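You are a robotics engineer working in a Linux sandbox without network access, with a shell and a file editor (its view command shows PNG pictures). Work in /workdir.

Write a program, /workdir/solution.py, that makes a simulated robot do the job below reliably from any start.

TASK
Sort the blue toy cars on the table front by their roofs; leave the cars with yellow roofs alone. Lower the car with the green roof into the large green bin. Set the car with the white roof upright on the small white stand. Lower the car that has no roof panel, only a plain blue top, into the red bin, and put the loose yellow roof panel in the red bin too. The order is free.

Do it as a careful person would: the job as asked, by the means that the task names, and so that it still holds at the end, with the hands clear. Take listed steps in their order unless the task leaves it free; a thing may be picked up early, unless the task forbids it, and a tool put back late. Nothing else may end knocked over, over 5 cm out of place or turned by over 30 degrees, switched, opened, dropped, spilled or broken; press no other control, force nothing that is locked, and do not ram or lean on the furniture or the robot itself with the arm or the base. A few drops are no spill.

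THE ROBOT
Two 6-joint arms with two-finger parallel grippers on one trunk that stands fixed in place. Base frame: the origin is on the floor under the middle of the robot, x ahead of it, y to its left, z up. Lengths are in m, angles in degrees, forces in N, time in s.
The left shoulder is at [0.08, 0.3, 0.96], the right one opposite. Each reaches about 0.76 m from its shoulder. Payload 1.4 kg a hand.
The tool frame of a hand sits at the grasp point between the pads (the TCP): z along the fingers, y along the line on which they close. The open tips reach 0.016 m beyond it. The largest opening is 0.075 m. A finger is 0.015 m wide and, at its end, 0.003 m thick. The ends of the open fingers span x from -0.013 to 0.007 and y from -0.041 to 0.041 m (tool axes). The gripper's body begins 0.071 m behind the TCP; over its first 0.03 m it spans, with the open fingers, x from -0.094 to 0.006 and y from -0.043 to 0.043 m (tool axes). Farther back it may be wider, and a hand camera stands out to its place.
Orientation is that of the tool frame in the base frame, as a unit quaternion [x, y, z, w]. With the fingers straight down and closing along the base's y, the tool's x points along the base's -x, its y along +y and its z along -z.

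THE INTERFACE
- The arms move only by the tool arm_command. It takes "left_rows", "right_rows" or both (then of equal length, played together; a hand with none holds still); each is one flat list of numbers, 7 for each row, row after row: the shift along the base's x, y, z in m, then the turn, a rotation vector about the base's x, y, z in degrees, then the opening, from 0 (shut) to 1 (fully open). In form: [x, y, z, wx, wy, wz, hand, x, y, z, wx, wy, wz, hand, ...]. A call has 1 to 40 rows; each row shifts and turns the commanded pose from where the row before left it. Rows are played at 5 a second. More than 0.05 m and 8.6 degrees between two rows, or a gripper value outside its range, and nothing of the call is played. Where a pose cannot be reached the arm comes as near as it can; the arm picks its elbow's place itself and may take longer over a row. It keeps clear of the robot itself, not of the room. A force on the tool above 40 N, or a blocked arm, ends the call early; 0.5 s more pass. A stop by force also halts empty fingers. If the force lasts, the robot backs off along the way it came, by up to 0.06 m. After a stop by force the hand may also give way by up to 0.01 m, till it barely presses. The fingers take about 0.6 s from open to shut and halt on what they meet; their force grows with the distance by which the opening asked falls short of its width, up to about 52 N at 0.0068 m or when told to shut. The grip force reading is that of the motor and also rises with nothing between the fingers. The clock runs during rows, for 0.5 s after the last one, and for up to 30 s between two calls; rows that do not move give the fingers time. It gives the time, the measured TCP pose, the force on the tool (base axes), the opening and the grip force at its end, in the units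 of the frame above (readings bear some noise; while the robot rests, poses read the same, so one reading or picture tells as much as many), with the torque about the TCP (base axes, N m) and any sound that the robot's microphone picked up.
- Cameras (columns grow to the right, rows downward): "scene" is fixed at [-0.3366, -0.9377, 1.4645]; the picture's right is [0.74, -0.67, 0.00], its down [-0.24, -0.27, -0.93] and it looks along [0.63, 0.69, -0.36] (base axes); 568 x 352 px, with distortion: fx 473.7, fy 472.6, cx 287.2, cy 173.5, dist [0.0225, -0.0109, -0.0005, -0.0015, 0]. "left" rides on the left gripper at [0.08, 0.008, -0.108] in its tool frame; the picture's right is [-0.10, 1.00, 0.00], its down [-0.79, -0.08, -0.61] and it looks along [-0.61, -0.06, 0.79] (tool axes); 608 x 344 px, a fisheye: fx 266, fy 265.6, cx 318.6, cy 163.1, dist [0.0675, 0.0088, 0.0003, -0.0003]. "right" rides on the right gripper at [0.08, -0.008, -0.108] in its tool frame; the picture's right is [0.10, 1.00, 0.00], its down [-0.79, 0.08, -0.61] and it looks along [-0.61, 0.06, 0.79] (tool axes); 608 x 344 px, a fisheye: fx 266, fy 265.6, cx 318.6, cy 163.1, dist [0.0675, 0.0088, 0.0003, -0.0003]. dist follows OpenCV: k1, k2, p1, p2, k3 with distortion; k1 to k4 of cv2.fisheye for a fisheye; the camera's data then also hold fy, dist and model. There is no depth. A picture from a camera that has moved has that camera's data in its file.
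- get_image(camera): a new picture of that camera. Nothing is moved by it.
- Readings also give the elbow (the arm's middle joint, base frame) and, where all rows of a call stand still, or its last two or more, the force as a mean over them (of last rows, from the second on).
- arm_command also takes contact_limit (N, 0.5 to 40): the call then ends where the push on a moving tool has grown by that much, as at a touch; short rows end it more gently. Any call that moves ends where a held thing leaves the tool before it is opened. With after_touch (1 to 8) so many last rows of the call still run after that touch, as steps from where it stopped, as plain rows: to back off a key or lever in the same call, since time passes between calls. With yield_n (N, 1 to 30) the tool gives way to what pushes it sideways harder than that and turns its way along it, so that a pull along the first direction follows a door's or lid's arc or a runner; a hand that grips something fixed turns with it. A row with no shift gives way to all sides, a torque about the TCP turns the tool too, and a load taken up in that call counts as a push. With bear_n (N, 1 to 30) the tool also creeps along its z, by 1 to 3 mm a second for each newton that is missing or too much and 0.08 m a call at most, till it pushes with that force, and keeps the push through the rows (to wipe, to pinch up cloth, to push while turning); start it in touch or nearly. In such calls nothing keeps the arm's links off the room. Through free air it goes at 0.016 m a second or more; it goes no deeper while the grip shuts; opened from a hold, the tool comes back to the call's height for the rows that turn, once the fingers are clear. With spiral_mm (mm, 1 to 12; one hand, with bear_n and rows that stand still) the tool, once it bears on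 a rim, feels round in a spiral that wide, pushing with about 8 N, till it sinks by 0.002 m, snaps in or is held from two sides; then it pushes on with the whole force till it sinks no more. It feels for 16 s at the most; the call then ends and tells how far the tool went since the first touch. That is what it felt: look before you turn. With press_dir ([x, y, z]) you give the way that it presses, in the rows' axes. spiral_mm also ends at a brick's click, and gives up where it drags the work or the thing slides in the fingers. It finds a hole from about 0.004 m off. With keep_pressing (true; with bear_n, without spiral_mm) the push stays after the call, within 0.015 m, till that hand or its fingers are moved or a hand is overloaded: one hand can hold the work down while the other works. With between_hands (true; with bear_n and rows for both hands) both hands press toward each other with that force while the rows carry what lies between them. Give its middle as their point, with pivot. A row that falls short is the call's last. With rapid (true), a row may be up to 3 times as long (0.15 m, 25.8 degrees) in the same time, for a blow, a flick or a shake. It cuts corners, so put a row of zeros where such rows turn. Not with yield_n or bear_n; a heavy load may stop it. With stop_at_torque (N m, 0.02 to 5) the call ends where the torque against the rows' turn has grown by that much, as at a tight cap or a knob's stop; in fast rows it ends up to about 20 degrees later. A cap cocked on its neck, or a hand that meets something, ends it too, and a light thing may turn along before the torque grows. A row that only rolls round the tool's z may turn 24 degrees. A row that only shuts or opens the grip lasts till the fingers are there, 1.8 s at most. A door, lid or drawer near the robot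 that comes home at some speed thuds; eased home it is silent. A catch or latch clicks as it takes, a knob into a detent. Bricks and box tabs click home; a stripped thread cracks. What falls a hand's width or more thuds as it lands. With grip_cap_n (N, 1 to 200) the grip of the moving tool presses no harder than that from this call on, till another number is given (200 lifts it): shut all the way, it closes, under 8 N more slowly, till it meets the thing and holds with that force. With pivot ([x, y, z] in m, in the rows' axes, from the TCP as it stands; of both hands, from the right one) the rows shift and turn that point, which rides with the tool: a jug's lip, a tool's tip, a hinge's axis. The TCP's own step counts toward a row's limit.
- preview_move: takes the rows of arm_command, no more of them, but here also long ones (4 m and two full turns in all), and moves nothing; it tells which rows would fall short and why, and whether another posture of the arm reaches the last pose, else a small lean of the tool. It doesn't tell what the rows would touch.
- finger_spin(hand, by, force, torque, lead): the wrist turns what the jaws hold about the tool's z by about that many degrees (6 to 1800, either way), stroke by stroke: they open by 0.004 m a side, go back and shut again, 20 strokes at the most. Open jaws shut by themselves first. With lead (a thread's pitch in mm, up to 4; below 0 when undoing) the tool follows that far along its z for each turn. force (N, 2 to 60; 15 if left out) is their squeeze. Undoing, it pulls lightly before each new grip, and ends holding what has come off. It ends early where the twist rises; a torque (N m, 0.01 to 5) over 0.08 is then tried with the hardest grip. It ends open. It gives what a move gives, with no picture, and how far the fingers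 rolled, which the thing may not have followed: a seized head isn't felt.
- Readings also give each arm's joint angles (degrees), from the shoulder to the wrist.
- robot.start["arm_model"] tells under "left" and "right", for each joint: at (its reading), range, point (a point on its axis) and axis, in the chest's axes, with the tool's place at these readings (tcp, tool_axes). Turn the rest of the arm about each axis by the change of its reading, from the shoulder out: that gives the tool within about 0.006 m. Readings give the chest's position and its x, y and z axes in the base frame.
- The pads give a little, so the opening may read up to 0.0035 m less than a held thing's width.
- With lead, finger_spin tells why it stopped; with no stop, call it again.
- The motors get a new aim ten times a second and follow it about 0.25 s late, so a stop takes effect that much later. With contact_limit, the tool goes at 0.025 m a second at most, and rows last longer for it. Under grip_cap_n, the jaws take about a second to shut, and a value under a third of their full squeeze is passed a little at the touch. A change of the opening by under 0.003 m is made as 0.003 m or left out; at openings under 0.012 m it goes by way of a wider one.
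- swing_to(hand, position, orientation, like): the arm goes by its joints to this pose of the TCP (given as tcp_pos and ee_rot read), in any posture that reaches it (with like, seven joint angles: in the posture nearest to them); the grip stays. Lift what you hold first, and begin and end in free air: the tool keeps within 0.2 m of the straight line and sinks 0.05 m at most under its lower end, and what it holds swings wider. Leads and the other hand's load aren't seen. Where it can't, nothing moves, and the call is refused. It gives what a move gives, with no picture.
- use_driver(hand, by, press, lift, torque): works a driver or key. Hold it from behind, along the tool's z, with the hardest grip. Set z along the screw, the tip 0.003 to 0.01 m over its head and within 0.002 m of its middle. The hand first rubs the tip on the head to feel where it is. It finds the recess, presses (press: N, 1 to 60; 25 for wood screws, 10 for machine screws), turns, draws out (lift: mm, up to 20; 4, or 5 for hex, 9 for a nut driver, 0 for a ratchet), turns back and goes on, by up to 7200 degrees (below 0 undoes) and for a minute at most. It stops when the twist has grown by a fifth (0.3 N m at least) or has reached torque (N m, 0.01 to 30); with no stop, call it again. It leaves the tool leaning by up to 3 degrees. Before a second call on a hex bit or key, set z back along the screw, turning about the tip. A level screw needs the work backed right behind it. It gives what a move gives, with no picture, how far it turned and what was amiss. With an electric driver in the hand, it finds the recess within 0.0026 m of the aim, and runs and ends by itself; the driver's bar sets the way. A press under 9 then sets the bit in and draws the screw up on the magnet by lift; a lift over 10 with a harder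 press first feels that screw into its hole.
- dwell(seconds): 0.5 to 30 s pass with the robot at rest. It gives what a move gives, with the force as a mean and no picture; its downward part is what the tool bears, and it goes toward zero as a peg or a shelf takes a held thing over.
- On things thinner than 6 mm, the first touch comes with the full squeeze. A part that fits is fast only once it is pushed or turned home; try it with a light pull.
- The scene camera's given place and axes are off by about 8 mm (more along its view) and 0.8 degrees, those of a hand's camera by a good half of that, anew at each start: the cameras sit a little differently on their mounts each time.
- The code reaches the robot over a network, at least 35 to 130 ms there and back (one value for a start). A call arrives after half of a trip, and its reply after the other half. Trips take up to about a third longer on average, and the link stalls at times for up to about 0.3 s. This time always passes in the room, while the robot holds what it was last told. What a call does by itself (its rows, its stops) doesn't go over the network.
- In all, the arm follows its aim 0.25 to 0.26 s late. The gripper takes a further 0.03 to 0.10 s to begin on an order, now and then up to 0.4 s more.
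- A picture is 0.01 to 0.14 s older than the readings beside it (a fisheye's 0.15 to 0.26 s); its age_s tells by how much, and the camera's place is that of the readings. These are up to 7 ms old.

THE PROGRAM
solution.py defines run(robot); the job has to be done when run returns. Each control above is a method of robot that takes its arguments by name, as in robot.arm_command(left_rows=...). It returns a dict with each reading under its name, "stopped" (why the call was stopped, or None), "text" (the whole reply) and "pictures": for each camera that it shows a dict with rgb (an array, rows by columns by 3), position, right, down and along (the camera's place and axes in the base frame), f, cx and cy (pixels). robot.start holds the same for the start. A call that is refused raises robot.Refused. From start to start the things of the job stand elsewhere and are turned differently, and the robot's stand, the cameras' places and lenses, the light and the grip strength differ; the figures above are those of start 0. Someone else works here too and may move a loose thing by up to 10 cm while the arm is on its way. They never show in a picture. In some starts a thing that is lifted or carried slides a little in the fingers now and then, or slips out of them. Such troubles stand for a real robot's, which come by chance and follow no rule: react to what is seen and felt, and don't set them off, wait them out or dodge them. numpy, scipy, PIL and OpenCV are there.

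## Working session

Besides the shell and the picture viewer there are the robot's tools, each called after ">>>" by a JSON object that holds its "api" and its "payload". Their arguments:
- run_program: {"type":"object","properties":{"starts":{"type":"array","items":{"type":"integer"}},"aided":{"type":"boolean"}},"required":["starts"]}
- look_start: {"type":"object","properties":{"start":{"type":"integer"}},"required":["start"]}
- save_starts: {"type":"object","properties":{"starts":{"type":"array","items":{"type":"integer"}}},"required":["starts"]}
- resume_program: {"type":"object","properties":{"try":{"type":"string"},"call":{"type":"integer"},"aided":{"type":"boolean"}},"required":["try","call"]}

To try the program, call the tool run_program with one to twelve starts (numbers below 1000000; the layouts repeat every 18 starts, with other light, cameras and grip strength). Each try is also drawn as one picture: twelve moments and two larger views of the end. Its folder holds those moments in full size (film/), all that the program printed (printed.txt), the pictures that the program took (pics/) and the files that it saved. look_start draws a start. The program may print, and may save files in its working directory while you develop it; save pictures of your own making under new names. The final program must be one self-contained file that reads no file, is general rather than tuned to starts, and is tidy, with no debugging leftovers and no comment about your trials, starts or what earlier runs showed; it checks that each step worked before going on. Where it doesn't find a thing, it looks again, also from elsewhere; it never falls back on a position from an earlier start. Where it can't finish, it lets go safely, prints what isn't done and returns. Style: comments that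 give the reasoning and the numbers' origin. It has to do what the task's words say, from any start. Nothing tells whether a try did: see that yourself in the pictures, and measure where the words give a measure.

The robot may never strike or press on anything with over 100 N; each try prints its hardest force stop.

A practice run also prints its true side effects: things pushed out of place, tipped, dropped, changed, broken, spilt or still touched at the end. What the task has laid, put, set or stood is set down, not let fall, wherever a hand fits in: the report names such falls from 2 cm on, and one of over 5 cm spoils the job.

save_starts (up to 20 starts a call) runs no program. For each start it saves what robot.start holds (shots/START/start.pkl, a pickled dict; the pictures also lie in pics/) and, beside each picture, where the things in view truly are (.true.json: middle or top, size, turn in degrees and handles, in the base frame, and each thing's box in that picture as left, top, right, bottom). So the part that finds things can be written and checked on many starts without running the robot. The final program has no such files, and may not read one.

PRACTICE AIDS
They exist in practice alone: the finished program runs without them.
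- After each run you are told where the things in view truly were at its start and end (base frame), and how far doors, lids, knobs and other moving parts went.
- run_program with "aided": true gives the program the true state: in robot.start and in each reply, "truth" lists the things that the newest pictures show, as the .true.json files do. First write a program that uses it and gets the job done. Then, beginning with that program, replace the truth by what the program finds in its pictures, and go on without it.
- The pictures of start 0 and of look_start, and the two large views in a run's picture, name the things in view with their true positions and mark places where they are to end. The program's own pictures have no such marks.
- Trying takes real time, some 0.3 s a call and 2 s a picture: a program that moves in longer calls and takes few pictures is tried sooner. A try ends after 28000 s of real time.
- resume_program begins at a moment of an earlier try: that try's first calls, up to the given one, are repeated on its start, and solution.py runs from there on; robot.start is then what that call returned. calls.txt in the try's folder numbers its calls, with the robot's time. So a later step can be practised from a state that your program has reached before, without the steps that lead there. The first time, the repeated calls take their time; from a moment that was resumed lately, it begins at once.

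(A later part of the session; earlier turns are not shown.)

```bash
cd /workdir && cat src/40_picture* ; sed -n 1,150p src/50_world*
```

```text
# ---------------------------------------------------------------- pictures

def ramp(value, low, high):
    return np.clip((value - low) / (high - low), 0, 1)


class Picture:
    """A hand camera's picture. Poses given to it are in the camera's frame."""

    def __init__(self, data):
        self.focal, self.centre = np.array([data['f'], data['fy']]), np.array([data['cx'], data['cy']])
        self.angles = np.linspace(0, np.pi / 2, 400)
        self.radii = self.angles * (1 + sum(k * self.angles ** (2 * i + 2) for i, k in enumerate(data['dist'])))
        self.size = np.array(data['rgb'].shape[1::-1])
        rgb = cv2.GaussianBlur(data['rgb'].astype(np.float32), (0, 0), 0.7)
        # The bench and the walls are nearly grey, so the bright, pale pixels give the colour cast.
        pale = (rgb.min(2) > 0.7 * rgb.max(2)) & (rgb.min(2) > 100) & (rgb.max(2) < 250)
        if pale.sum() > 2000:
            rgb *= rgb[pale].mean() / rgb[pale].mean(0)
        self.rgb = rgb
        hue, saturation, value = cv2.split(cv2.cvtColor(rgb + 6, cv2.COLOR_RGB2HSV))
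        # cues[paint] rises by about 1 where a pixel of that paint begins.
        self.cues = np.zeros((7,) + hue.shape, np.float32)
        for paint, middle, half, least in ((BLUE, 209, 20, 0.36), (GREEN, 128, 36, 0.22),
                                           (RED, 355, 24, 0.24), (YELLOW, 48, 18, 0.28)):
            off = np.abs((hue - middle + 180) % 360 - 180)
            self.cues[paint] = ramp(off, half + 5, half - 5) * ramp(saturation, least - 0.08, least + 0.12)
        self.cues[DARK] = -np.log(value + 10) / 0.7
        self.brightness = value / np.percentile(value, 90)  # about 1 on the white bench
        self.paint = np.where(self.cues[BLUE:WHITE].max(0) > 0.5, BLUE + self.cues[BLUE:WHITE].argmax(0),
                              np.where(self.brightness > 0.5, WHITE, DARK))

    def pixels(self, points):
        side = norm(points[..., :2]) + 1e-9
        angle = np.arctan2(side, points[..., 2])
        radius = np.interp(angle, self.angles, self.radii)
        return points[..., :2] * (radius / side)[..., None] * self.focal + self.centre

    def rays(self, pixels):
        flat = (pixels - self.centre) / self.focal
        angle = np.interp(norm(flat), self.radii, self.angles)[..., None]
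        return np.concatenate([unit(flat) * np.sin(angle), np.cos(angle)], -1)

    def shows(self, pixels):
        """Inside the picture, and inside the lens's circle."""
        return (np.abs(pixels - self.size / 2) < self.size / 2 - 4).all(-1) & (norm(pixels - self.centre) < 312)

    @staticmethod
    def at(plane, pixels):
        return cv2.remap(plane, pixels.astype(np.float32), None, cv2.INTER_LINEAR, borderMode=cv2.BORDER_REPLICATE)

    @staticmethod
    def first_hits(scene, rays):
        """For each ray: the depth, the number of the shape in the scene, its part and its paint."""
        depth, which, part, paint = np.full(len(rays), np.inf), *np.full((3, len(rays)), [[-1], [0], [NONE]])
        for number, (shape, pose) in enumerate(scene):
            far, piece = shape.cast(pose, rays)
            hit = far < depth
            depth[hit], which[hit], part[hit], paint[hit] = far[hit], number, piece[hit], shape.paints[piece[hit]]
        return depth, which, part, paint

    def outline(self, shape, pose, others, spacing=4.0):
        """Points on the edges of the shape that ought to show, their directions, and the paints beside them."""
        eye = inverse(pose)[:3, 3]
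        facing = (shape.planes @ np.append(eye, 1) > 0)[shape.sides]
        edges = np.flatnonzero(facing[:, 0] != facing[:, 1])
        ends = shape.edges[edges]
        run = np.append(0, np.cumsum(norm(np.diff(unit(ends - eye), axis=1))[:, 0] * self.focal[0]))
        spot = np.interp(np.arange(0.5, run[-1], max(spacing, run[-1] / 1200)), run, np.arange(len(run)))
        edges, ends = edges[spot.astype(int)], ends[spot.astype(int)]
        along = ends[:, 1] - ends[:, 0]
        points, along = ends[:, 0] + (spot % 1)[:, None] * along, unit(along)
        pixels, across = self.edge_pixels(pose, points, along)
        keep = self.shows(pixels)
        edges, points, along, pixels, across = (a[keep] for a in (edges, points, along, pixels, across))

        probes = pixels + np.array([0, -1.5, 1.5])[:, None, None] * across
        depth, which, part, paint = (a.reshape(3, -1) for a in self.first_hits(
            [(shape, pose)] + others, self.rays(probes.reshape(-1, 2))))
        distance = norm(points - eye)
        keep = (depth[0] > distance - 2.5 * MM) & ((which[1:] == 0) & (part[1:] == shape.owners[edges])).any(0)
        keep &= ((which[1:] <= 0) | (depth[1:] > distance)).all(0)
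        keep &= (paint[1] != paint[2]) & ~np.isin(paint[1:], (NONE, WHITE)).all(0)
        return points[keep], along[keep], paint[1:].T[keep]

    def edge_pixels(self, pose, points, along):
        """Where edge points lie in the picture, and the direction across the edge there."""
        pixels = self.pixels(moved(pose, points))
        tangent = unit(self.pixels(moved(pose, points + 0.2 * MM * along)) - pixels)
        return pixels, tangent[:, ::-1] * [-1, 1]

    def edge_signs(self, pixels, across, paints, reach):
        """For each point, at whole pixels across its edge: how well an edge between its paints shows
        (0 to 1), and exactly where that edge lies."""
        offsets = np.arange(-reach - 2, reach + 3)
        line = pixels[:, None] + offsets[:, None] * across[:, None]
        tangent = across[:, None, ::-1] * [-1, 1]
        rgb = sum(self.at(self.rgb, line + side * tangent) for side in (-1, 0, 1)) / 3
        slope = norm(rgb[:, 2:] - rgb[:, :-2])
        before, peak, after = slope[:, :-2], slope[:, 1:-1], slope[:, 2:]
        cues = np.array([self.at(cue, line) for cue in self.cues])
        rows = np.arange(len(pixels))
        change = cues[paints[:, 0], rows] - cues[paints[:, 1], rows]
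        fits = ramp(change[:, :-4] - change[:, 4:], 0.1, 0.5)
        contrast = peak / (norm(rgb[:, 2:-2]) + 40)
        sign = fits * ramp(contrast, 0.02, 0.10) * (0.7 + 0.3 * peak / (peak.max(1, keepdims=True) + 1e-6))
        sign *= (peak >= before) & (peak > after) & self.shows(line[:, 2:-2])
        exact = offsets[2:-2] + 0.5 * (after - before) / np.maximum(2 * peak - before - after, 1e-6)
        return sign, np.where(sign > 0, exact, 1e3)

    def fit(self, shape, pose, spread, others, chance):
        """Lays the shape's edges on the picture's. spread is the covariance of the pose's error."""
        prior = np.linalg.inv(spread + 1e-10 * np.eye(6))
        start = pose
        for stage, blur in enumerate((2.5, 1.6, 1.0, 1.0)):
            points, along, paints = self.outline(shape, pose, others)
            if len(points) < 16:
                return None
            pixels, across = self.edge_pixels(pose, points, along)
            lever = ((self.pixels(moved(pose @ pose_of(1e-5 * np.eye(6)), points)) - pixels) * across).sum(-1).T / 1e-5
            # The shapes are right to about 0.7 mm, edges are found to about 0.6 pixels.
            error = np.hypot(0.6, 0.7 * MM * self.focal[0] / norm(moved(pose, points)))
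            doubt = np.sqrt(((lever @ spread) * lever).sum(1))
            reach = int(np.clip(2.5 * doubt.max() * (stage == 0), 4 + 2 * error.max(), 20))
            sign, exact = self.edge_signs(pixels, across, paints, reach)
            so_far = step_of(inverse(start) @ pose)
            step = np.zeros(6)
            if stage == 0:
                wide = cv2.GaussianBlur(sign.astype(np.float32), (9, 1), 1.6) * 4
                wide = np.pad(np.minimum(wide, 1), ((0, 0), (1, 1)))
                step = search(lambda steps: wide[np.arange(len(wide)), np.clip(
                    steps @ lever.T + reach + 1.5, 0, 2 * reach + 2).astype(int)].mean(1) * 30, spread, chance, 500)
            for _ in range(4):
                off = (exact - (lever @ step)[:, None]) / error[:, None]
                vote = sign / (1 + (off / (1.5 * blur)) ** 2) ** 2
                best = vote.argmax(1)[:, None]
                vote, found, off = (np.take_along_axis(a, best, 1)[:, 0] for a in (vote, exact, off))
                # Neighbouring points err together, so all of them count as 16 at most.
                weight = np.sqrt(vote * min(1, 16 / (vote.sum() + 1e-9))) / error
                rows = lever * weight[:, None]
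                step = np.linalg.solve(4 * rows.T @ rows + prior, 4 * rows.T @ (found * weight) - prior @ so_far)
            pose = pose @ pose_of(step)
        seen = (np.take_along_axis(sign, best, 1)[:, 0] > 0.2) & (np.abs(off) < 2)
        return Fit(pose, rows, found * weight - rows @ step, seen.mean(), seen.sum())

    def around(self, shape, pose, span, count):
        """About so many pixels, evenly spread, within that distance of the shape's middle."""
        middle = moved(pose, shape.middle[None])[0]
        angle = np.arcsin(span / norm(middle)) if span < norm(middle) else np.pi
        grain = max(1, round(min(angle, 1) * self.focal[0] * np.sqrt(np.pi / count)))
        pixels = np.mgrid[0:self.size[0]:grain, 0:self.size[1]:grain].reshape(2, -1).T
        pixels = pixels[self.shows(pixels)]
        return pixels[self.rays(pixels) @ unit(middle) > np.cos(angle)]

    def paint_shares(self, shape, pose, others):
        """How much of the shape's main colour, and of its last part's, is there (nan: out of sight)."""
        pixels = self.around(shape, pose, shape.radius, 2500)
        _, which, part, paint = self.first_hits([(shape, pose)] + others, self.rays(pixels))
        right = self.paint[pixels[:, 1], pixels[:, 0]] == paint
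        groups = (which == 0) & (paint == shape.colour), (which == 0) & (part == len(shape.parts) - 1)
        return [right[group].mean() if group.sum() >= 15 else np.nan for group in groups]

    def bright_around(self, shape, pose, others):
        """Whether three quarters of the shape and its surroundings are nearly as bright as the bench."""
        pixels = self.around(shape, pose, 1.3 * shape.radius, 2500)
        pixels = pixels[self.first_hits(others, self.rays(pixels))[1] < 0]
        return len(pixels) > 50 and np.percentile(self.brightness[pixels[:, 1], pixels[:, 0]], 25) > 0.7

    def locate(self, shape, pose, spread, others, chance):
        """A rough pose from afar: the one at which the shape's box covers its own colour best."""
        middle = moved(pose, shape.middle[None])[0]
        pixels = self.around(shape, pose, shape.radius + 2.5 * np.sqrt(np.diag(spread)[:3].max()), 4000)
        rays, paint = self.rays(pixels), self.paint[pixels[:, 1], pixels[:, 0]]
        depth, _, _, known = self.first_hits(others, rays)
        worth = np.where(paint == shape.colour, 1.0, np.where(paint == WHITE, -0.7, -0.2))
        worth[(depth < norm(middle)) | (known == shape.colour) & (paint == shape.colour)] = 0
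        if (worth > 0).sum() < 8:
            return None
        rays, worth = rays[worth != 0].astype(np.float32), worth[worth != 0]
        low, high = shape.low, shape.high - [0, 0, 0.012 * (shape.colour == BLUE)]

        def cover(steps):
            back = inverse(pose @ pose_of(steps)).astype(np.float32)
            slant = 1 / (back[:, :3, :3] @ rays.T + np.float32(1e-9))
            first, second = ((bound[:, None].astype(np.float32) - back[:, :3, 3:]) * slant for bound in (low, high))
            return (np.minimum(first, second).max(1).clip(0) < np.maximum(first, second).min(1)) @ worth / 4
        return pose @ pose_of(search(cover, spread, chance, 400))


class Fit:
    """A pose that a picture gave: rows @ (step from it) should equal values."""

    def __init__(self, pose, rows, values, agreement, points):
        basis, self.rows = np.linalg.qr(rows)
        self.pose, self.values = pose, basis.T @ values
        self.agreement, self.points = agreement, points


def search(score, spread, chance, count):
    """The cross-entropy method: the likely step of the highest score."""
    prior = np.linalg.inv(spread + 1e-10 * np.eye(6))
    steps = chance.multivariate_normal(np.zeros(6), spread, 2 * count, method='eigh')
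    steps[0] = 0
    scatter = steps.copy()
    for shrink in (0.35, 0.2, 0.12, 0.06, 0):
        order = np.argsort(((steps @ prior) * steps).sum(1) / 2 - score(steps))
        best = steps[order[:12]]
        steps = best[chance.integers(12, size=count)] + shrink * chance.permutation(scatter)[:count]
        steps[:12] = best
    return best[0]


# ---------------------------------------------------------------- where things are

def sigmas(x, y, z, tilt, turn):
    """Standard deviations of a pose in its own axes, from mm and degrees."""
    return np.array([x * MM, y * MM, z * MM, tilt * DEG, tilt * DEG, turn * DEG])


CAMERA_MOUNT = sigmas(2.5, 2.5, 6, 0.3, 0.3)  # the task gives about half of 8 mm and 0.8 degrees
SHOULDER = sigmas(10, 10, 8, 0.7, 0)  # how far an arm as a whole is from where its model has it
WOBBLE = sigmas(1.5, 1.5, 1.5, 0.35, 0.35)  # what steady joint offsets leave unexplained
NUDGED = sigmas(3, 3, 0, 0, 2)  # allowed for in every look, so that a small shift is noticed
SHIFTED = sigmas(50, 50, 0, 0, 15)  # someone may move a thing by 10 cm
SLID = sigmas(2.5, 2.5, 2.5, 3, 3)  # a held thing may slide in the fingers
UNKNOWN = sigmas(50, 50, 0, 0, 60)
CAR_WEIGHT = 2.1  # N, from the arm's sag


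class Thing:
    def __init__(self, name, shape, seated, weight=0.0, floor=0.0):
        self.name, self.shape, self.weight = name, shape, weight
        self.floor = floor  # by so much it raises what is put in or on it
        self.seated = seated  # how surely it lies level on its ground
        self.base = None  # its pose, in the base frame or its holder's tool frame; None: not known
        self.holder = None
        self.last_place = None  # where it was before it was lost
        self.taken = None  # its pose and the arm's posture when it was last picked up
        self.slot = None  # where the filter keeps the correction of that pose


class World:
    """One Kalman filter over the poses of the things and the errors of both arms.

    The fingertips and cameras lie several degrees from where they are read. Each arm therefore has
    six joint offsets, an error of its camera's mount (seen from its own fingers), and a small wobble
    that changes with the posture. Every picture corrects these along with the things in it."""

    def __init__(self, robot):
        self.robot = robot
        self.chance = np.random.default_rng(0)
        self.arms = [Arm(robot, hand) for hand in HANDS]
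        self.state, self.spread = np.zeros(0), np.zeros((0, 0))
        for arm in self.arms:
            arm.offsets, arm.shoulder_error, arm.mount_error, arm.wobble = (
                self.new_slot(sigma) for sigma in (np.full(6, 2.2 * DEG), SHOULDER, CAMERA_MOUNT, WOBBLE))
            arm.wobble_at = arm.q
            # The offsets turn the fingertips by degrees, but shift them by millimetres only.
            for ahead in (0.3, 0.55):
                goal = leaning(ahead, arm.points[0, 1], BENCH + 0.1, 0, 25 * DEG)
                q = minimise(lambda q: gap(goal, arm.tool(q)) * LEVER / MM, [arm.home], 15)[0][0]
                fit = Fit(goal, np.eye(6) * (LEVER == 1) / (8 * MM), np.zeros(6), 1, 0)
                self.state, self.spread, _ = self.weighed(lambda state: self.tool(arm, q, state), fit)
        # A car may stand with a wheel on the loose panel, so it is less surely level than the rest.
        level, wheeled = sigmas(0, 0, 0.5, 0.2, 0), sigmas(0, 0, 1.5, 1.8, 0)
        self.green_bin = Thing('the green bin', bin_shape(GREEN), level, floor=5 * MM)
        self.red_bin = Thing('the red bin', bin_shape(RED), level, floor=5 * MM)
        self.green_car = Thing('the car with the green roof', car_shape(GREEN), wheeled, CAR_WEIGHT)
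        self.white_car = Thing('the car with the white roof', car_shape(WHITE), wheeled, CAR_WEIGHT)
        self.plain_car = Thing('the car with no roof panel', car_shape(BLUE), wheeled, CAR_WEIGHT)
        self.panel = Thing('the loose yellow roof panel', Shape(roof_panel(YELLOW, 0, 0), YELLOW), level)
        self.stand = Thing('the white stand', stand_shape(), level, floor=31 * MM)
        self.things = [self.green_bin, self.red_bin, self.green_car, self.white_car, self.plain_car,
                       self.panel, self.stand]
        for thing in self.things:
            thing.slot = self.new_slot(UNKNOWN)
        self.feet = np.zeros((0, 2))
        self.fence = self.bench = None
        for arm in self.arms:
            arm.rest = self.postures_for(arm, leaning(0.27, arm.points[0, 1], BENCH + 0.28, 0, 28 * DEG)[None])[0][0]

    def new_slot(self, sigma):
        self.state, self.spread = np.pad(self.state, (0, 6)), np.pad(self.spread, (0, 6))
        self.spread[-6:, -6:] = np.diag(sigma ** 2)
        return slice(len(self.state) - 6, len(self.state))

    def allow(self, slot, sigma):
        self.spread[slot, slot] += np.diag(sigma ** 2)

    def known(self):
        return [thing for thing in self.things if thing.base is not None]

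    def tool(self, arm, q=None, state=None):
        """The true pose of the tool at these joint readings."""
        q, state = arm.q if q is None else q, self.state if state is None else state
        shoulder = upright(*arm.points[1], 0)
        return (shoulder @ pose_of(state[..., arm.shoulder_error]) @ inverse(shoulder)
                @ arm.tool(q + state[..., arm.offsets]) @ pose_of(state[..., arm.wobble]))

    def limb(self, arm, q):
        """Eight points along the forearm and the wrist."""
        joints = moved(arm.links(q + self.state[arm.offsets])[..., 2:5, :, :], arm.points[2:5, None])[..., 0, :]
        joints = joints + self.state[arm.shoulder_error][:3]
        elbow, wrist, motor = np.moveaxis(joints, -2, 0)
        return np.stack([*np.linspace(elbow, wrist, 6), (wrist + motor) / 2, motor], -2)

    def postures_for(self, arm, tools):
        """The nearest that the arm comes to each of these poses, and how far off that is (mm squared)."""
        seeds = np.tile(np.array([0, 25, 80, 70, 90, 0]) * DEG, (len(tools), 1))
        seeds[:, 0] = np.arctan2(*(tools[:, 1::-1, 3] - arm.points[0, 1::-1]).T) * arm.axes[0, 2]
        roll = step_of(inverse(arm.tool(seeds)) @ tools)[:, 5]
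        seeds[:, 5] = np.clip(roll * np.sign(arm.axes[5] @ arm.home_tool[:3, 2]), *arm.limits[:, 5])
        return minimise(lambda q: joined(gap(tools[:, None], self.tool(arm, q)) * LEVER / MM, arm.strain(q)), seeds, 16)

    def other(self, arm):
        return self.arms[1 - self.arms.index(arm)]

    def held_by(self, arm):
        return next((thing for thing in self.things if thing.holder is arm), None)

    def grasp(self, thing):
        """The pose of a held thing in the tool frame."""
        return thing.base @ pose_of(self.state[thing.slot])

    def mark_out(self, thing):
        """The things of the job stand on the bench, so what lies between them is bench. Between them
        and the robot there is nothing that stands higher."""
        self.feet = np.vstack([self.feet, moved(self.pose(thing), thing.shape.corners)[:, :2]])
        self.bench = ConvexHull(self.feet).equations
        self.fence = ConvexHull(np.vstack([self.feet, [(-0.2, -0.7), (0.3, -0.7), (-0.2, 0.7), (0.3, 0.7)]])).equations

    def outside(self, points, bench=False):
        lines = self.bench if bench else self.fence
        return (points[..., :2] @ lines[:, :2].T + lines[:, 2]).max(-1)

    def camera(self, arm, state=None):
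        state = self.state if state is None else state
        return self.tool(arm, None, state) @ arm.mount @ pose_of(state[..., arm.mount_error])

    def pose(self, thing, state=None):
        state = self.state if state is None else state
        pose = thing.base @ pose_of(state[..., thing.slot])
        return self.tool(thing.holder, None, state) @ pose if thing.holder else pose

    def put(self, thing, base, sigma, holder=None):
        """Starts the estimate of the thing anew."""
        thing.base, thing.holder = base, holder
        self.state[thing.slot] = self.spread[thing.slot] = self.spread[:, thing.slot] = 0
        self.allow(thing.slot, sigma)

    def slope(self, pose_at, pose, state):
        """The step from the pose to pose_at(state), and how it changes with the state."""
        steps = step_of(inverse(pose) @ pose_at(state + 1e-6 * np.eye(len(state) + 1, len(state), -1)))
        return steps[0], (steps[1:] - steps[0]).T / 1e-6

    def doubt(self, pose_at):
        """The covariance of pose_at(state), in its own axes."""
        slope = self.slope(pose_at, pose_at(self.state), self.state)[1]
        return slope @ self.spread @ slope.T
```

```bash
cd /workdir && sed -n 150,400p src/50_world*; cat src/60_room*
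```

```text
    def weighed(self, pose_at, fit):
        """The iterated Kalman update by one fit: new state, new covariance, and the chi-square."""
        state = self.state
        for _ in range(3):
            step, slope = self.slope(pose_at, fit.pose, state)
            rows = fit.rows @ slope
            news = fit.values - fit.rows @ step + rows @ (state - self.state)
            weight = np.linalg.inv(rows @ self.spread @ rows.T + np.eye(len(rows)))
            gain = self.spread @ rows.T @ weight
            state = self.state + gain @ news
        spread = self.spread - gain @ rows @ self.spread
        return state, (spread + spread.T) / 2, news @ weight @ news

    def in_view(self, arm, but=None):
        """All that is known to be around, in the frame of that arm's camera."""
        scene = [(thing.shape, self.pose(thing)) for thing in self.known() if thing is not but]
        for other in self.arms:
            tool = self.tool(other)
            scene += [(other.fingers, tool), (HAND_BODY, tool)]
        back = inverse(self.camera(arm))
        return [(shape, back @ pose) for shape, pose in scene]

    def seen_by(self, arm, thing):
        return lambda state: inverse(self.camera(arm, state)) @ self.pose(thing, state)

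    def look(self, arm):
        """Takes a picture with that hand and learns from it. Returns the things that it confirms."""
        picture = arm.picture = Picture(self.robot.get_image(camera=arm.hand)['pictures'][arm.hand])
        for each in self.arms:
            each.fingers = fingers_shape(max(each.width, 0.2 * MM))
            # The play in the gears renews part of the wobble at the least move, a new posture all of it.
            change = np.abs(each.q - each.wobble_at).max()
            keep = (1 - 0.15 * ramp(change, 0.1 * DEG, DEG)) * np.exp(-change / (30 * DEG))
            self.state[each.wobble] *= keep
            self.spread[each.wobble] *= keep
            self.spread[:, each.wobble] *= keep
            self.allow(each.wobble, WOBBLE * np.sqrt(1.01 - keep ** 2))
            each.wobble_at = each.q
        load = self.held_by(arm)
        if load:
            self.allow(load.slot, SLID / 2.5)
        self.check_mount(arm, picture)
        back = inverse(self.camera(arm))
        nearest = sorted(self.known(), key=lambda thing: norm((back @ self.pose(thing))[:3, 3]) / thing.shape.radius)
        seen = [thing for thing in nearest if self.track(arm, picture, thing)]
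        seen += [thing for thing in nearest if thing not in seen and self.track(arm, picture, thing, far=True)]
        seen += self.discover(arm, picture)
        if self.stand.base is None and self.discover_stand(arm, picture):
            seen.append(self.stand)
        arm.seen = seen
        return seen

    def bin_shows(self, arm, home):
        """Whether the bin was in its place in that arm's last picture. Its colour will do for that,
        since a fit of the edges fails on walls that mirror the light."""
        pose = self.seen_by(arm, home)(self.state)
        return home in arm.seen or arm.picture.paint_shares(home.shape, pose, self.in_view(arm, home))[0] > 0.85

    def shows_inside(self, arm, home, thing):
        """Whether the thing's colour covers a quarter of its footprint in that bin, however it may lie."""
        picture, camera, shape = arm.picture, self.camera(arm), thing.shape
        rays = picture.rays(np.argwhere(picture.paint == shape.colour)[:, ::-1])
        ways = rays @ camera[:3, :3].T
        reach = (BENCH + home.floor + shape.middle[2] - camera[2, 3]) / np.minimum(ways[:, 2], -1e-3)
        points = moved(inverse(self.pose(home)), camera[:3, 3] + reach[:, None] * ways)
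        inside = (np.abs(points[:, :2]) < home.shape.high[:2]).all(1)
        inside &= home.shape.cast(self.seen_by(arm, home)(self.state), rays)[0] > reach - 10 * MM
        return ((reach[inside] / picture.focal[0]) ** 2).sum() > np.prod((shape.high - shape.low)[:2]) / 4

    def check_mount(self, arm, picture):
        if any(thing.holder is arm for thing in self.things):
            return  # a held thing hides the fingertips, and the pads give

        def fingers_at(state):
            return inverse(arm.mount @ pose_of(state[..., arm.mount_error]))
        pose = fingers_at(self.state)
        fit = picture.fit(arm.fingers, pose, self.doubt(fingers_at), [(HAND_BODY, pose)], self.chance)
        if fit and fit.agreement > 0.75:
            self.learn(fingers_at, fit)

    def track(self, arm, picture, thing, far=False):
        """Confirms a known thing near where it is expected or, with far, follows it to where it went."""
        pose_at, others = self.seen_by(arm, thing), self.in_view(arm, thing)
        pose, doubt = pose_at(self.state), self.doubt(pose_at)
        if norm(pose[:3, 3]) > 0.7:
            return False
        if far and not thing.holder and thing is not self.stand:
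            pose = picture.locate(thing.shape, pose, doubt + np.diag(SHIFTED ** 2), others, self.chance)
            if pose is None:
                return False
        allowance = np.diag(((SLID if thing.holder else NUDGED) * (1 + 1.5 * far)) ** 2)
        fit = picture.fit(thing.shape, pose, doubt + allowance, others, self.chance)
        if not self.convincing(picture, thing, fit, others, strict=far):
            return False
        if self.learn(pose_at, fit):
            return True
        if not self.convincing(picture, thing, fit, others, strict=True):
            return False
        # A clear fit in an unexpected place: the thing has moved, or an arm is off its model.
        if thing.holder is not arm:
            self.allow((thing.holder or arm).wobble, 2 * WOBBLE)
        if thing is self.stand or thing.holder is self.other(arm):
            return self.learn(pose_at, fit)
        return self.adopt(arm, thing, fit)

    def learn(self, pose_at, fit):
        state, spread, surprise = self.weighed(pose_at, fit)
        if surprise < 22:  # chi-square with six degrees of freedom: 1 in 1000
            self.state, self.spread = state, spread
        return surprise < 22

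    def convincing(self, picture, thing, fit, others, strict):
        if fit and thing is self.stand:
            # About half of its edges are lost in its own shadow. As many could be those of a dark rail.
            return fit.agreement > 0.42 and fit.points >= (26 if strict else 14) and (
                not strict or picture.bright_around(thing.shape, fit.pose, others))
        if fit is None or fit.agreement < (0.72 if strict else 0.55):
            return False
        if strict and fit.points < (22 if thing is self.panel else 45):
            return False
        body, roof = picture.paint_shares(thing.shape, fit.pose, others)
        if thing.shape.colour == BLUE and strict and not thing.holder and not roof > 0.5:
            return False
        return body > 0.6

    def adopt(self, arm, thing, fit):
        """Takes the thing to be where the fit shows it, if it could rest there."""
        before = thing.base, thing.holder, self.state.copy(), self.spread.copy()
        pose = self.camera(arm) @ fit.pose
        if thing.holder:
            self.put(thing, inverse(self.tool(thing.holder)) @ pose, sigmas(10, 10, 10, 10, 10), thing.holder)
        else:
            self.put(thing, self.at_rest(thing, pose), thing.seated + UNKNOWN)
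        if not self.learn(self.seen_by(arm, thing), fit):
            thing.base, thing.holder, self.state, self.spread = before
            return False
        if not thing.holder and not self.support(thing, pose):
            self.mark_out(thing)
        return True

    def support(self, thing, pose):
        """The bin or the stand over which the thing is at that pose; None for the bench."""
        for under in (self.green_bin, self.red_bin, self.stand):
            if under.base is not None and not thing.floor:
                middle = moved(inverse(self.pose(under)) @ pose, thing.shape.middle[None])[0]
                if (np.abs(middle[:2]) < under.shape.high[:2]).all():
                    return under
        return None

    def lies_at(self, thing, home):
        return thing.base is not None and self.support(thing, self.pose(thing)) is home

    def in_bin(self, thing):
        low = self.pose(thing)[2, 3] < BENCH + 0.07
        return low and (self.lies_at(thing, self.green_bin) or self.lies_at(thing, self.red_bin))

    def at_rest(self, thing, pose):
        under = self.support(thing, pose)
        return upright(*pose[:2, 3], BENCH + (under.floor if under else 0), heading_of(pose))

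    def discover(self, arm, picture):
        """Tries the things that are still missing on the patches of colour that nothing known explains."""
        found, stray = [], {}
        for colour in (GREEN, RED, BLUE, YELLOW):
            stray[colour] = self.unexplained(arm, picture, colour)
            left = cv2.morphologyEx(stray[colour], cv2.MORPH_OPEN, np.ones((3, 3)))
            for _ in range(6):
                missing = [t for t in self.things if t.base is None and t.shape.colour == colour]
                count, labels, stats, middles = cv2.connectedComponentsWithStats(left)
                if not missing or count < 2:
                    break
                number = 1 + stats[1:, 4].argmax()
                patch = (labels == number).astype(np.uint8)
                left[patch > 0] = 0
                if colour == YELLOW:  # a roof on one of the other cars has their blue around it
                    rim = cv2.dilate(patch, np.ones((9, 9))) > patch
                    if stray[BLUE][rim].mean() > 0.12:
                        continue
                thing = self.identify(arm, picture, missing, middles[number], stats[number, 4])
                if thing:
                    found.append(thing)
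                    stray[colour] = self.unexplained(arm, picture, colour)
                    left |= patch & cv2.morphologyEx(stray[colour], cv2.MORPH_OPEN, np.ones((7, 7)))
        return found

    def unexplained(self, arm, picture, colour):
        mask = (picture.paint == colour).astype(np.uint8)
        rows, columns = np.nonzero(mask[::2, ::2])
        bearers = [(shape, pose) for shape, pose in self.in_view(arm) if colour in shape.paints]
        hit = picture.first_hits(bearers, picture.rays(np.stack([columns, rows], 1) * 2))[1] >= 0
        explained = np.zeros_like(mask)
        explained[rows[hit] * 2, columns[hit] * 2] = 1
        return mask & ~cv2.dilate(explained, np.ones((5, 5)))

    def identify(self, arm, picture, missing, pixel, area):
        shape, camera = missing[0].shape, self.camera(arm)
        ray = camera[:3, :3] @ picture.rays(pixel)
        distance = (BENCH + shape.middle[2] - camera[2, 3]) / min(ray[2], -1e-3)
        # The patch, in squares of the shape's radius; a whole thing covers about 1 to 2 of them.
        size = area * (distance / picture.focal[0] / shape.radius) ** 2
        if distance > 0.7 or not 0.2 < size < 5:
            return None
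        guess = self.at_rest(missing[0], upright(*(camera[:3, 3] + distance * ray)[:2], BENCH, 0))
        others, wide = self.in_view(arm), UNKNOWN * np.where(LEVER == 1, shape.radius / 0.15, 1)
        doubt = self.doubt(lambda state: inverse(self.camera(arm, state)) @ guess)
        rough = picture.locate(shape, inverse(camera) @ guess, doubt + np.diag(wide ** 2), others, self.chance)
        if rough is None:
            return None
        guess, fits = camera @ rough, []
        doubt = self.doubt(lambda state: inverse(self.camera(arm, state)) @ guess)
        for thing in missing:
            for turn in (0, np.pi / 2) if thing is self.panel else (0, np.pi):
                flip = upright(0, 0, 0, turn)
                axes = np.kron(np.eye(2), flip[:3, :3])
                spread = axes.T @ doubt @ axes + np.diag((thing.seated + 2.5 * NUDGED) ** 2)
                fit = picture.fit(thing.shape, rough @ flip, spread, others, self.chance)
                if self.convincing(picture, thing, fit, others, strict=True):
                    fits.append((fit, thing))
        fit, thing = max(fits, key=lambda pair: pair[0].agreement, default=(None, None))
        return thing if fit and self.adopt(arm, thing, fit) else None

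    def discover_stand(self, arm, picture):
        """The stand and its shadow make a grey island on the bench. Its outline is tried on each island."""
        dark, camera, others = picture.cues[DARK], self.camera(arm), self.in_view(arm)
        relief = dark - cv2.morphologyEx(cv2.GaussianBlur(dark, (0, 0), 1.5), cv2.MORPH_OPEN, np.ones((45, 45)))
        fits = []
        for bridge in (15, 3):
            grey = cv2.morphologyEx((relief > 0.2).astype(np.uint8), cv2.MORPH_CLOSE, np.ones((bridge, bridge)))
            count, labels, stats, _ = cv2.connectedComponentsWithStats(grey)
            for number in range(1, count):
                ray = camera[:3, :3] @ picture.rays(stats[number, :2] + stats[number, 2:4] / 2)
                distance = (BENCH + 0.025 - camera[2, 3]) / min(ray[2], -1e-3)
                size = stats[number, 4] * (distance / picture.focal[0] / self.stand.shape.radius) ** 2
                if distance > 0.6 or not 0.25 < size < 2.5 or (picture.paint[labels == number] < WHITE).mean() > 0.1:
                    continue
                for turn in np.arange(0, 180, 15) * DEG:
                    guess = inverse(camera) @ upright(*(camera[:3, 3] + distance * ray)[:2], BENCH, turn)
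                    spread = np.diag(sigmas(16, 16, 4, 0.5, 8) ** 2)
                    fit = picture.fit(self.stand.shape, guess, spread, others, self.chance)
                    if self.convincing(picture, self.stand, fit, others, strict=True):
                        fits.append(fit)
        return bool(fits) and self.adopt(arm, self.stand, max(fits, key=lambda fit: fit.agreement))


# ---------------------------------------------------------------- free space

WANTED = 20 * MM  # the clearance that is aimed at: several times the arm's error in following a path
RUNG = 12.5 * MM
TOP = BENCH + 0.29  # at this height a hand and its load pass over everything


def beads(*knots):
    """Spheres (x, y, z, radius; given in mm) strung so closely that no wall of a bin fits between them."""
    spheres = [knots[0]]
    for start, end in zip(np.array(knots[:-1], float), np.array(knots[1:], float)):
        count = 1 + int(norm(end[:3] - start[:3]) / (9 + min(start[3], end[3])))
        spheres += list(np.linspace(start, end, count + 1)[1:])
    return np.array(spheres) * MM


FINGER = np.vstack([beads((3, 3, 13, 3), (2, 4, -10, 4.5), (-4, 11, -50, 11), (-80, 11, -53, 11)),
                    beads((-3, 3, 13, 3), (-16, 3, -1, 4), (-40, 6, -34, 6))])
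PALM = np.vstack([beads((-83, -32, -70, 12), (-5, -32, -70, 12), (-5, 32, -70, 12), (-83, 32, -70, 12),
                        (-83, -20, -70, 12)), beads((-44, 0, -100, 36), (-44, 0, -185, 38))])
CAR_BEADS = beads((66, 22, 24, 17), (48, 25, 24, 17), (-50, 25, 24, 17), (-65, 22, 24, 17), (-65, -22, 24, 17),
                  (-50, -25, 24, 17), (48, -25, 24, 17), (66, -22, 24, 17), (66, 0, 24, 17))
PANEL_BEADS = beads((17, 22, 6, 6), (-17, 22, 6, 6), (-17, -22, 6, 6), (17, -22, 6, 6), (17, 11, 6, 6))


class Room:
    """What one arm has to keep clear of, as the world is now believed to be."""

    def __init__(self, world, arm, but=None, alone=False):
        self.world, self.arm = world, arm
        self.load = world.held_by(arm)
        self.obstacles = [(thing.shape, inverse(world.pose(thing)))
                          for thing in world.known() if thing not in (but, self.load)]
        self.other = np.zeros((0, 4))
        other = world.other(arm)
        self.avoid(other, other.rest if alone else other.q)

    def avoid(self, other, q):
        """Adds the other arm in that posture, as a few large spheres."""
        hand = moved(self.world.tool(other, q), np.array([(-20, 0, -25), (-44, 0, -85), (83, 0, -110)]) * MM)
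        spheres = np.column_stack([np.vstack([hand, self.world.limb(other, q)]), [0.06, 0.075, 0.02] + [0.045] * 8])
        self.other = np.vstack([self.other, spheres])

    def distance(self, points, low):
        """From each point to the nearest obstacle. The bench does not count for the first (low) ones."""
        nearest = (np.sqrt((points ** 2).sum(-1)[..., None] - 2 * points @ self.other[:, :3].T
                           + (self.other[:, :3] ** 2).sum(1) + 1e-9) - self.other[:, 3] - WANTED).min(-1)
        for shape, back in self.obstacles:
            nearest = np.minimum(nearest, shape.distance(moved(back, points)))
        if self.world.fence is not None:
            # What stands outside the things of the job is not known: it counts as 0.08 m high from
            # 0.04 m out, rising to 0.22 m, the height of the tallest tool on the bench.
            outside = self.world.outside(points) - 0.04
            above = points[..., 2] - BENCH - np.clip(0.08 + 2 * outside, 0.08, 0.22)
            nearest = np.minimum(nearest, np.maximum(-outside, 0.6 * above))
        nearest[..., low:] = np.minimum(nearest[..., low:], points[..., low:, 2] - BENCH)
        return nearest

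    def hand_clearance(self, q, width, landing=True):
        """The room around each sphere of the hand and arm. In a landing the fingers may near the bench."""
        camera = self.arm.mount[:3, 3] / MM
        finger = FINGER + np.multiply.outer(np.broadcast_to(width, q.shape[:-1]), [[0, 0.5, 0, 0]])
        body = np.vstack([PALM, beads((5, 0, -108, 5), (*camera, 5)), beads((*camera, 16))])
        tool = self.world.tool(self.arm, q)
        points = np.concatenate([moved(tool, finger[..., :3]), moved(tool, finger[..., :3] * [1, -1, 1]),
                                 moved(tool, body[:, :3]), self.world.limb(self.arm, q)], -2)
        return self.distance(points, 2 * len(FINGER) * landing) - np.concatenate([FINGER[:, 3], FINGER[:, 3], body[:, 3], [0.04] * 8])

    def load_clearance(self, thing, pose, landing=True):
        spheres = PANEL_BEADS if thing is self.world.panel else CAR_BEADS
        return self.distance(moved(pose, spheres[:, :3]), len(spheres) * landing) - spheres[:, 3]

    def clearance(self, q):
        """As hand_clearance, with the fingers and the load as they are now."""
        room = self.hand_clearance(q, self.arm.width, landing=False)
        if self.load is None:
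            return room
        pose = self.world.tool(self.arm, q) @ self.world.grasp(self.load)
        return joined(room, self.load_clearance(self.load, pose, landing=False))

    def rise(self, q, rung=RUNG):
        """Yields postures one above the other: straight up for 25 mm, then giving way more and more."""
        start, room, height = self.world.tool(self.arm, q), self.clearance(q), 0
        while start[2, 3] + height < TOP:
            height += rung
            free = over(height - 25 * MM)
            give = sigmas(1, 1, 1, 0.7, 0.7) + free * np.array([0.12, 0.12, 0, 1.5, 1.5, 1.5])
            wanted, last = np.minimum(WANTED + 0.2 * free, room + 0.3 * free), q
            q = minimise(lambda q: joined(
                (gap(self.world.tool(self.arm, q), start) - [0, 0, height, 0, 0, 0]) / give,
                over(wanted - self.clearance(q)) / (1.5 * MM), self.arm.strain(q), (q - last) / (6 * DEG),
                self.arm.stretch(q) * ramp(free, 0, 0.05)), [q], 4)[0][0]
            yield q

    def above(self, q, height):
        """The posture on the rise from q that is so much higher."""
        rungs = int(np.ceil(height / RUNG))
        for _, q in zip(range(rungs), self.rise(q, height / rungs)):
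            pass
        return q

    def line_is_clear(self, first, last):
        """Near its ends the line may be as tight as they are, farther from them it must be roomier."""
        line = np.linspace(first, last, 40)
        tools = self.world.tool(self.arm, line)
        way = np.append(0, np.cumsum(norm(gap(tools[1:], tools[:-1]) * LEVER)))[:, None]
        room = self.clearance(line)
        wanted = np.minimum(1.7 * WANTED, np.minimum(room[0] + 0.4 * way, room[-1] + 0.4 * (way[-1] - way)))
        return (room > wanted - 4 * MM).all()

    def route(self, goal):
        """Postures from here to the goal: both ends are raised until the line between them is clear."""
        ends = [[self.arm.q], [goal]]
        rises = [self.rise(self.arm.q), self.rise(goal)]
        while not self.line_is_clear(ends[0][-1], ends[1][-1]):
            for side in np.argsort([self.world.tool(self.arm, end[-1])[2, 3] for end in ends]):
                higher = next(rises[side], None)
                if higher is not None:
                    ends[side].append(higher)
                    break
            else:
                if not all(self.line_is_clear(end[-1], self.arm.rest) for end in ends):
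                    raise Trouble(f'there is no clear way for the {self.arm.hand} arm')
                ends[0].append(self.arm.rest)
                break
        return ends[0][1:] + ends[1][::-1]

    def viewpoint(self, point, distance, aside=-1.0):
        """A posture that looks down at the point from about that distance, past the walls of the bins.
        The hand stays at least so far aside of the point, toward its own side."""
        side = np.sign(self.arm.points[0, 1])
        ahead = unit(np.array([0, -0.22, 1]))  # the fingers hide the lower half of the picture
        bins = [(shape, back) for shape, back in self.obstacles if shape.colour in (GREEN, RED)]

        def misfit(q):
            tool = self.world.tool(self.arm, q)
            camera = tool @ self.arm.mount
            ray = point - camera[..., :3, 3]
            sight = point - unit(ray)[..., None, :] * np.arange(0.06, 0.2, 0.03)[:, None]
            return joined((unit(ray) - camera[..., :3, :3] @ ahead) / (5 * DEG), (norm(ray) - distance) / 0.04,
                          (unit(ray)[..., 2] + 0.85) / 0.12, over(aside - side * (tool[..., 1, 3] - point[1])) / 0.01,
                          over(0.22 - tool[..., 0, 3]) / 0.01, over(BENCH + 0.16 - tool[..., 2, 3]) / 0.01,
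                          over(2.5 * WANTED - self.clearance(q)) / 0.008,
                          *[over(0.045 - shape.distance(moved(back, sight))) / 0.02 for shape, back in bins],
                          self.arm.strain(q), self.arm.stretch(q), (q - self.arm.rest) / (50 * DEG))
        heading = np.arctan2(*(point - self.arm.points[0])[1::-1]) + np.arange(-60, 61, 30) * DEG
        near = leaning(point[0] - 0.08 * np.cos(heading), point[1] - 0.08 * np.sin(heading), BENCH + 0.2, heading, 20 * DEG)
        postures, costs = minimise(misfit, np.vstack([self.world.postures_for(self.arm, near)[0], self.arm.rest]), 25)
        return postures[costs.argmin()]
```

```bash
cd /workdir && cat src/70_plan*
```

```text
# ---------------------------------------------------------------- planning a move of one thing

OPEN = 0.075
LEEWAY = 10 * MM  # how far along a roof the fingers may be from its middle
TIP = np.array([(x, y, 0.016) for x in (-0.005, 0.006) for y in (-0.5, 0.5)])  # y is in openings


def crowding(clearance):
    """The misfit for too little room. It grows gently at first, and steeply in the last 2 mm."""
    return (over(WANTED - clearance) / (8 * MM)) ** 2 + over(2 * MM - clearance) / (0.5 * MM)


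class Grip:
    """A way to take a thing. In its frame z points out of the thing and the fingers close along y;
    its origin is where the lowest corner of the fingertips belongs. The hand may lean about y."""

    def __init__(self, frame, width, dislike, pillar):
        self.frame, self.width, self.dislike = frame, width, dislike
        self.pillar = pillar  # so far behind the origin a leaning finger would meet something wider

    def tips(self, tool):
        """The corners of the fingertips in this frame, from the tool's pose in the thing's frame."""
        return moved(inverse(self.frame) @ tool, TIP * [1, self.width, 1])

    def misfit(self, tool):
        local, tips = inverse(self.frame) @ tool, self.tips(tool)
        along, across, _ = np.moveaxis(tips.mean(-2), -1, 0)
        lean = np.arctan2(local[..., 0, 2], -local[..., 2, 2])
        behind = 11 * MM * np.tan(np.minimum(lean, 85 * DEG)) - tips[..., 0].min(-1)  # at the roof's height
        return np.stack([tips[..., 2].min(-1) / (0.2 * MM), across / (0.2 * MM), (along / LEEWAY) ** 2 * 3,
                         along / LEEWAY, over(behind - self.pillar) / (0.5 * MM), local[..., 0, 1] / (0.4 * DEG), local[..., 2, 1] / (1.5 * DEG),
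                         (lean - 20 * DEG) / (18 * DEG), over(np.abs(lean - 33 * DEG) - 53 * DEG) / DEG,
                         self.dislike + 0 * lean], -1)


def grips_of(thing):
    """A car is 84 mm wide, so it is taken by its cabin, with the fingertips just above its shoulders.
    A roof panel, on a car or loose, can also be taken by its front and rear edges."""
    if thing.shape.colour == YELLOW:
        ways = [(0, -1.5, 0, 0.057, 1, 1), (0, -1.5, 90, 0.045, 0, 1)]
    elif thing.shape.paints[-1] == BLUE:
        ways = [(-15, 49, 0, 0.052, 0, 0.015)]
    else:
        ways = [(-16, 49, 0, 0.057, 0, 1), (-18, 57, 90, 0.045, 6, 1)]
    return [Grip(upright(x * MM, 0, z * MM, (turn + half) * DEG), *rest)
            for x, z, turn, *rest in ways for half in (0, 180)]


class Site:
    """Where a thing is to rest: at the frame's origin, either way round, give or take so much."""

    def __init__(self, frame, shift, turn, tilt, fall, opening=OPEN, on_bench=False, walls=None):
        self.frame, self.opening, self.on_bench, self.walls = frame, opening, on_bench, walls
        self.shift, self.turn, self.tilt, self.fall = shift * MM, turn * DEG, tilt * DEG, fall * MM
        self.roomy = shift > 5

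    def samples(self, chance, count):
        x, y = chance.normal(0, min(self.shift, 0.06) * 0.7, (2, count))
        turn = chance.normal(0, min(self.turn, 4), count) + np.pi * chance.integers(2, size=count)
        return self.frame @ upright(x, y, 0, turn)

    def misfit(self, room, thing, pose, tool, width):
        local = inverse(self.frame) @ pose
        corners = moved(local, thing.shape.corners)
        lowest = corners[..., 2].min(-1) - thing.shape.low[2]
        tips = moved(inverse(self.frame) @ tool, TIP * [1, width, 1])[..., 2].min(-1)
        fall = moved(local, thing.shape.middle[None])[..., 0, 2] - thing.shape.middle[2]
        # From 2 cm on it is a drop, not a setting down.
        terms = [local[..., :2, 3] / self.shift, local[..., 1, 0] / self.turn, local[..., :2, 2] / self.tilt,
                 lowest / self.fall, over(fall - 14 * MM) / (1.5 * MM), over(-np.minimum(lowest, tips + 2 * MM)) / (0.2 * MM)]
        if self.roomy:
            clearance = room.load_clearance(thing, pose)
            terms.append(crowding(clearance))
        if self.walls is not None:
            terms.append(over(np.abs(corners[..., :2]).max(-2) - self.walls + 10 * MM) / MM)
        if self.on_bench:  # well away from the other things, so that the hand gets at them
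            edge = room.world.outside(moved(pose, thing.shape.corners), bench=True).max(-1)
            terms += [over(edge + 15 * MM) / (2 * MM), over(0.07 - clearance) / 0.04]
        return joined(*terms)


def exactly(pose):
    return Site(pose, 0.2, 0.2, 0.2, 0.2)


def site_in(world, home):
    """The stand's lips leave a car 3 mm each way. In a bin the fingers open no more than they must."""
    frame = world.pose(home) @ upright(0, 0, home.floor, 0)
    if home is world.stand:
        return Site(frame, 0.5, 0.7, 1.5, 0.5)
    return Site(frame, 30, 1e4, 3.5, 2, opening=12 * MM, walls=home.shape.high[:2])


def site_on_bench(world, near=None):
    """Any free place among the things or, with near, about that pose."""
    if near is not None:
        return Site(near, 12, 8, 1.5, 0.5, on_bench=True)
    return Site(upright(*world.feet.mean(0), BENCH, 0), 120, 1e4, 0.5, 0.5, on_bench=True)


def posture_misfit(room, q, width):
    return joined(crowding(room.hand_clearance(q, min(OPEN, width))), room.arm.strain(q), room.arm.stretch(q))


class Plan:
    def __init__(self, cost, arm, grip, grasp, postures):
        self.cost, self.arm, self.grip, self.grasp, self.postures = cost, arm, grip, grasp, postures


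def plans_for(world, arm, thing, source, target):
    """For each grip the best way to take the thing at the source and set it down at the target."""
    room, chance, plans = Room(world, arm, but=None if source.on_bench else thing, alone=True), world.chance, []
    for grip in grips_of(thing):
        count = 60
        lean, along = chance.uniform(-10 * DEG, 85 * DEG, count), chance.uniform(-1, 1, count) * LEEWAY
        grasps = grip.frame @ leaning(along - 0.016 * np.sin(lean), 0, 0.016 * np.cos(lean) + 0.004, 0, lean)
        starts = source.samples(chance, count) if source.roomy else source.frame
        tools = np.concatenate([starts @ grasps, target.samples(chance, count) @ grasps])
        postures, costs = world.postures_for(arm, tools)
        hopeful = np.argsort(costs[:count] + costs[count:])[:40]
        if (costs[:count] + costs[count:]).min() > 60 ** 2:
            continue

        def misfit(x):
            grasp, terms = pose_of(x[..., 12:] * [.2, .2, .2, 1, 1, 1]), []
            grasp = grip.frame @ leaning(0, 0, 0, 0, 30 * DEG) @ grasp
            for site, q in ((source, x[..., :6]), (target, x[..., 6:12])):
                tool = world.tool(arm, q)
                terms += [site.misfit(room, thing, tool @ inverse(grasp), tool, grip.width),
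                          posture_misfit(room, q, grip.width + site.opening)]
            return joined(grip.misfit(grasp), *terms)
        steps = step_of(inverse(grip.frame @ leaning(0, 0, 0, 0, 30 * DEG)) @ grasps) / [.2, .2, .2, 1, 1, 1]
        x = np.hstack([postures[:count], postures[count:], steps])[hopeful]
        for keep, rounds in ((10, 0), (3, 15), (1, 40)):
            x, costs = minimise(misfit, x, rounds)
            x, costs = x[np.argsort(costs)[:keep]], np.sort(costs)
        grasp = grip.frame @ leaning(0, 0, 0, 0, 30 * DEG) @ pose_of(x[0, 12:] * [.2, .2, .2, 1, 1, 1])
        plans.append(Plan(costs[0], arm, grip, grasp, (x[0, :6], x[0, 6:12])))
    return plans


def best_plan(world, thing, source, target):
    plans = [plan for arm in world.arms for plan in plans_for(world, arm, thing, source, target)]
    return min(plans, key=lambda plan: plan.cost, default=Plan(np.inf, None, None, None, None))


def posture_to_take(world, thing, plan, seed):
    """The plan's grasp, fitted to where the thing is now believed to be. Also returns its cost."""
    room, back = Room(world, plan.arm, but=thing), inverse(world.pose(thing))

    def misfit(q):
        grasp = back @ world.tool(plan.arm, q)
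        return joined(plan.grip.misfit(grasp), gap(grasp, plan.grasp) / sigmas(2, 2, 2, 0.7, 0.7),
                      posture_misfit(room, q, OPEN))
    postures, costs = minimise(misfit, [seed], 12)
    return postures[0], costs[0]


def posture_to_set_down(world, thing, site, seed=None):
    """The same for a held thing and its site. Without a seed, postures all over the site are tried."""
    arm, grasp = thing.holder, world.grasp(thing)
    room = Room(world, arm)

    def misfit(q):
        tool = world.tool(arm, q)
        return joined(site.misfit(room, thing, tool @ grasp, tool, arm.width),
                      posture_misfit(room, q, arm.width + site.opening))
    seeds = world.postures_for(arm, site.samples(world.chance, 40) @ inverse(grasp))[0] if seed is None else [seed]
    postures, costs = minimise(misfit, seeds, 20)
    return postures[costs.argmin()], costs.min()
```

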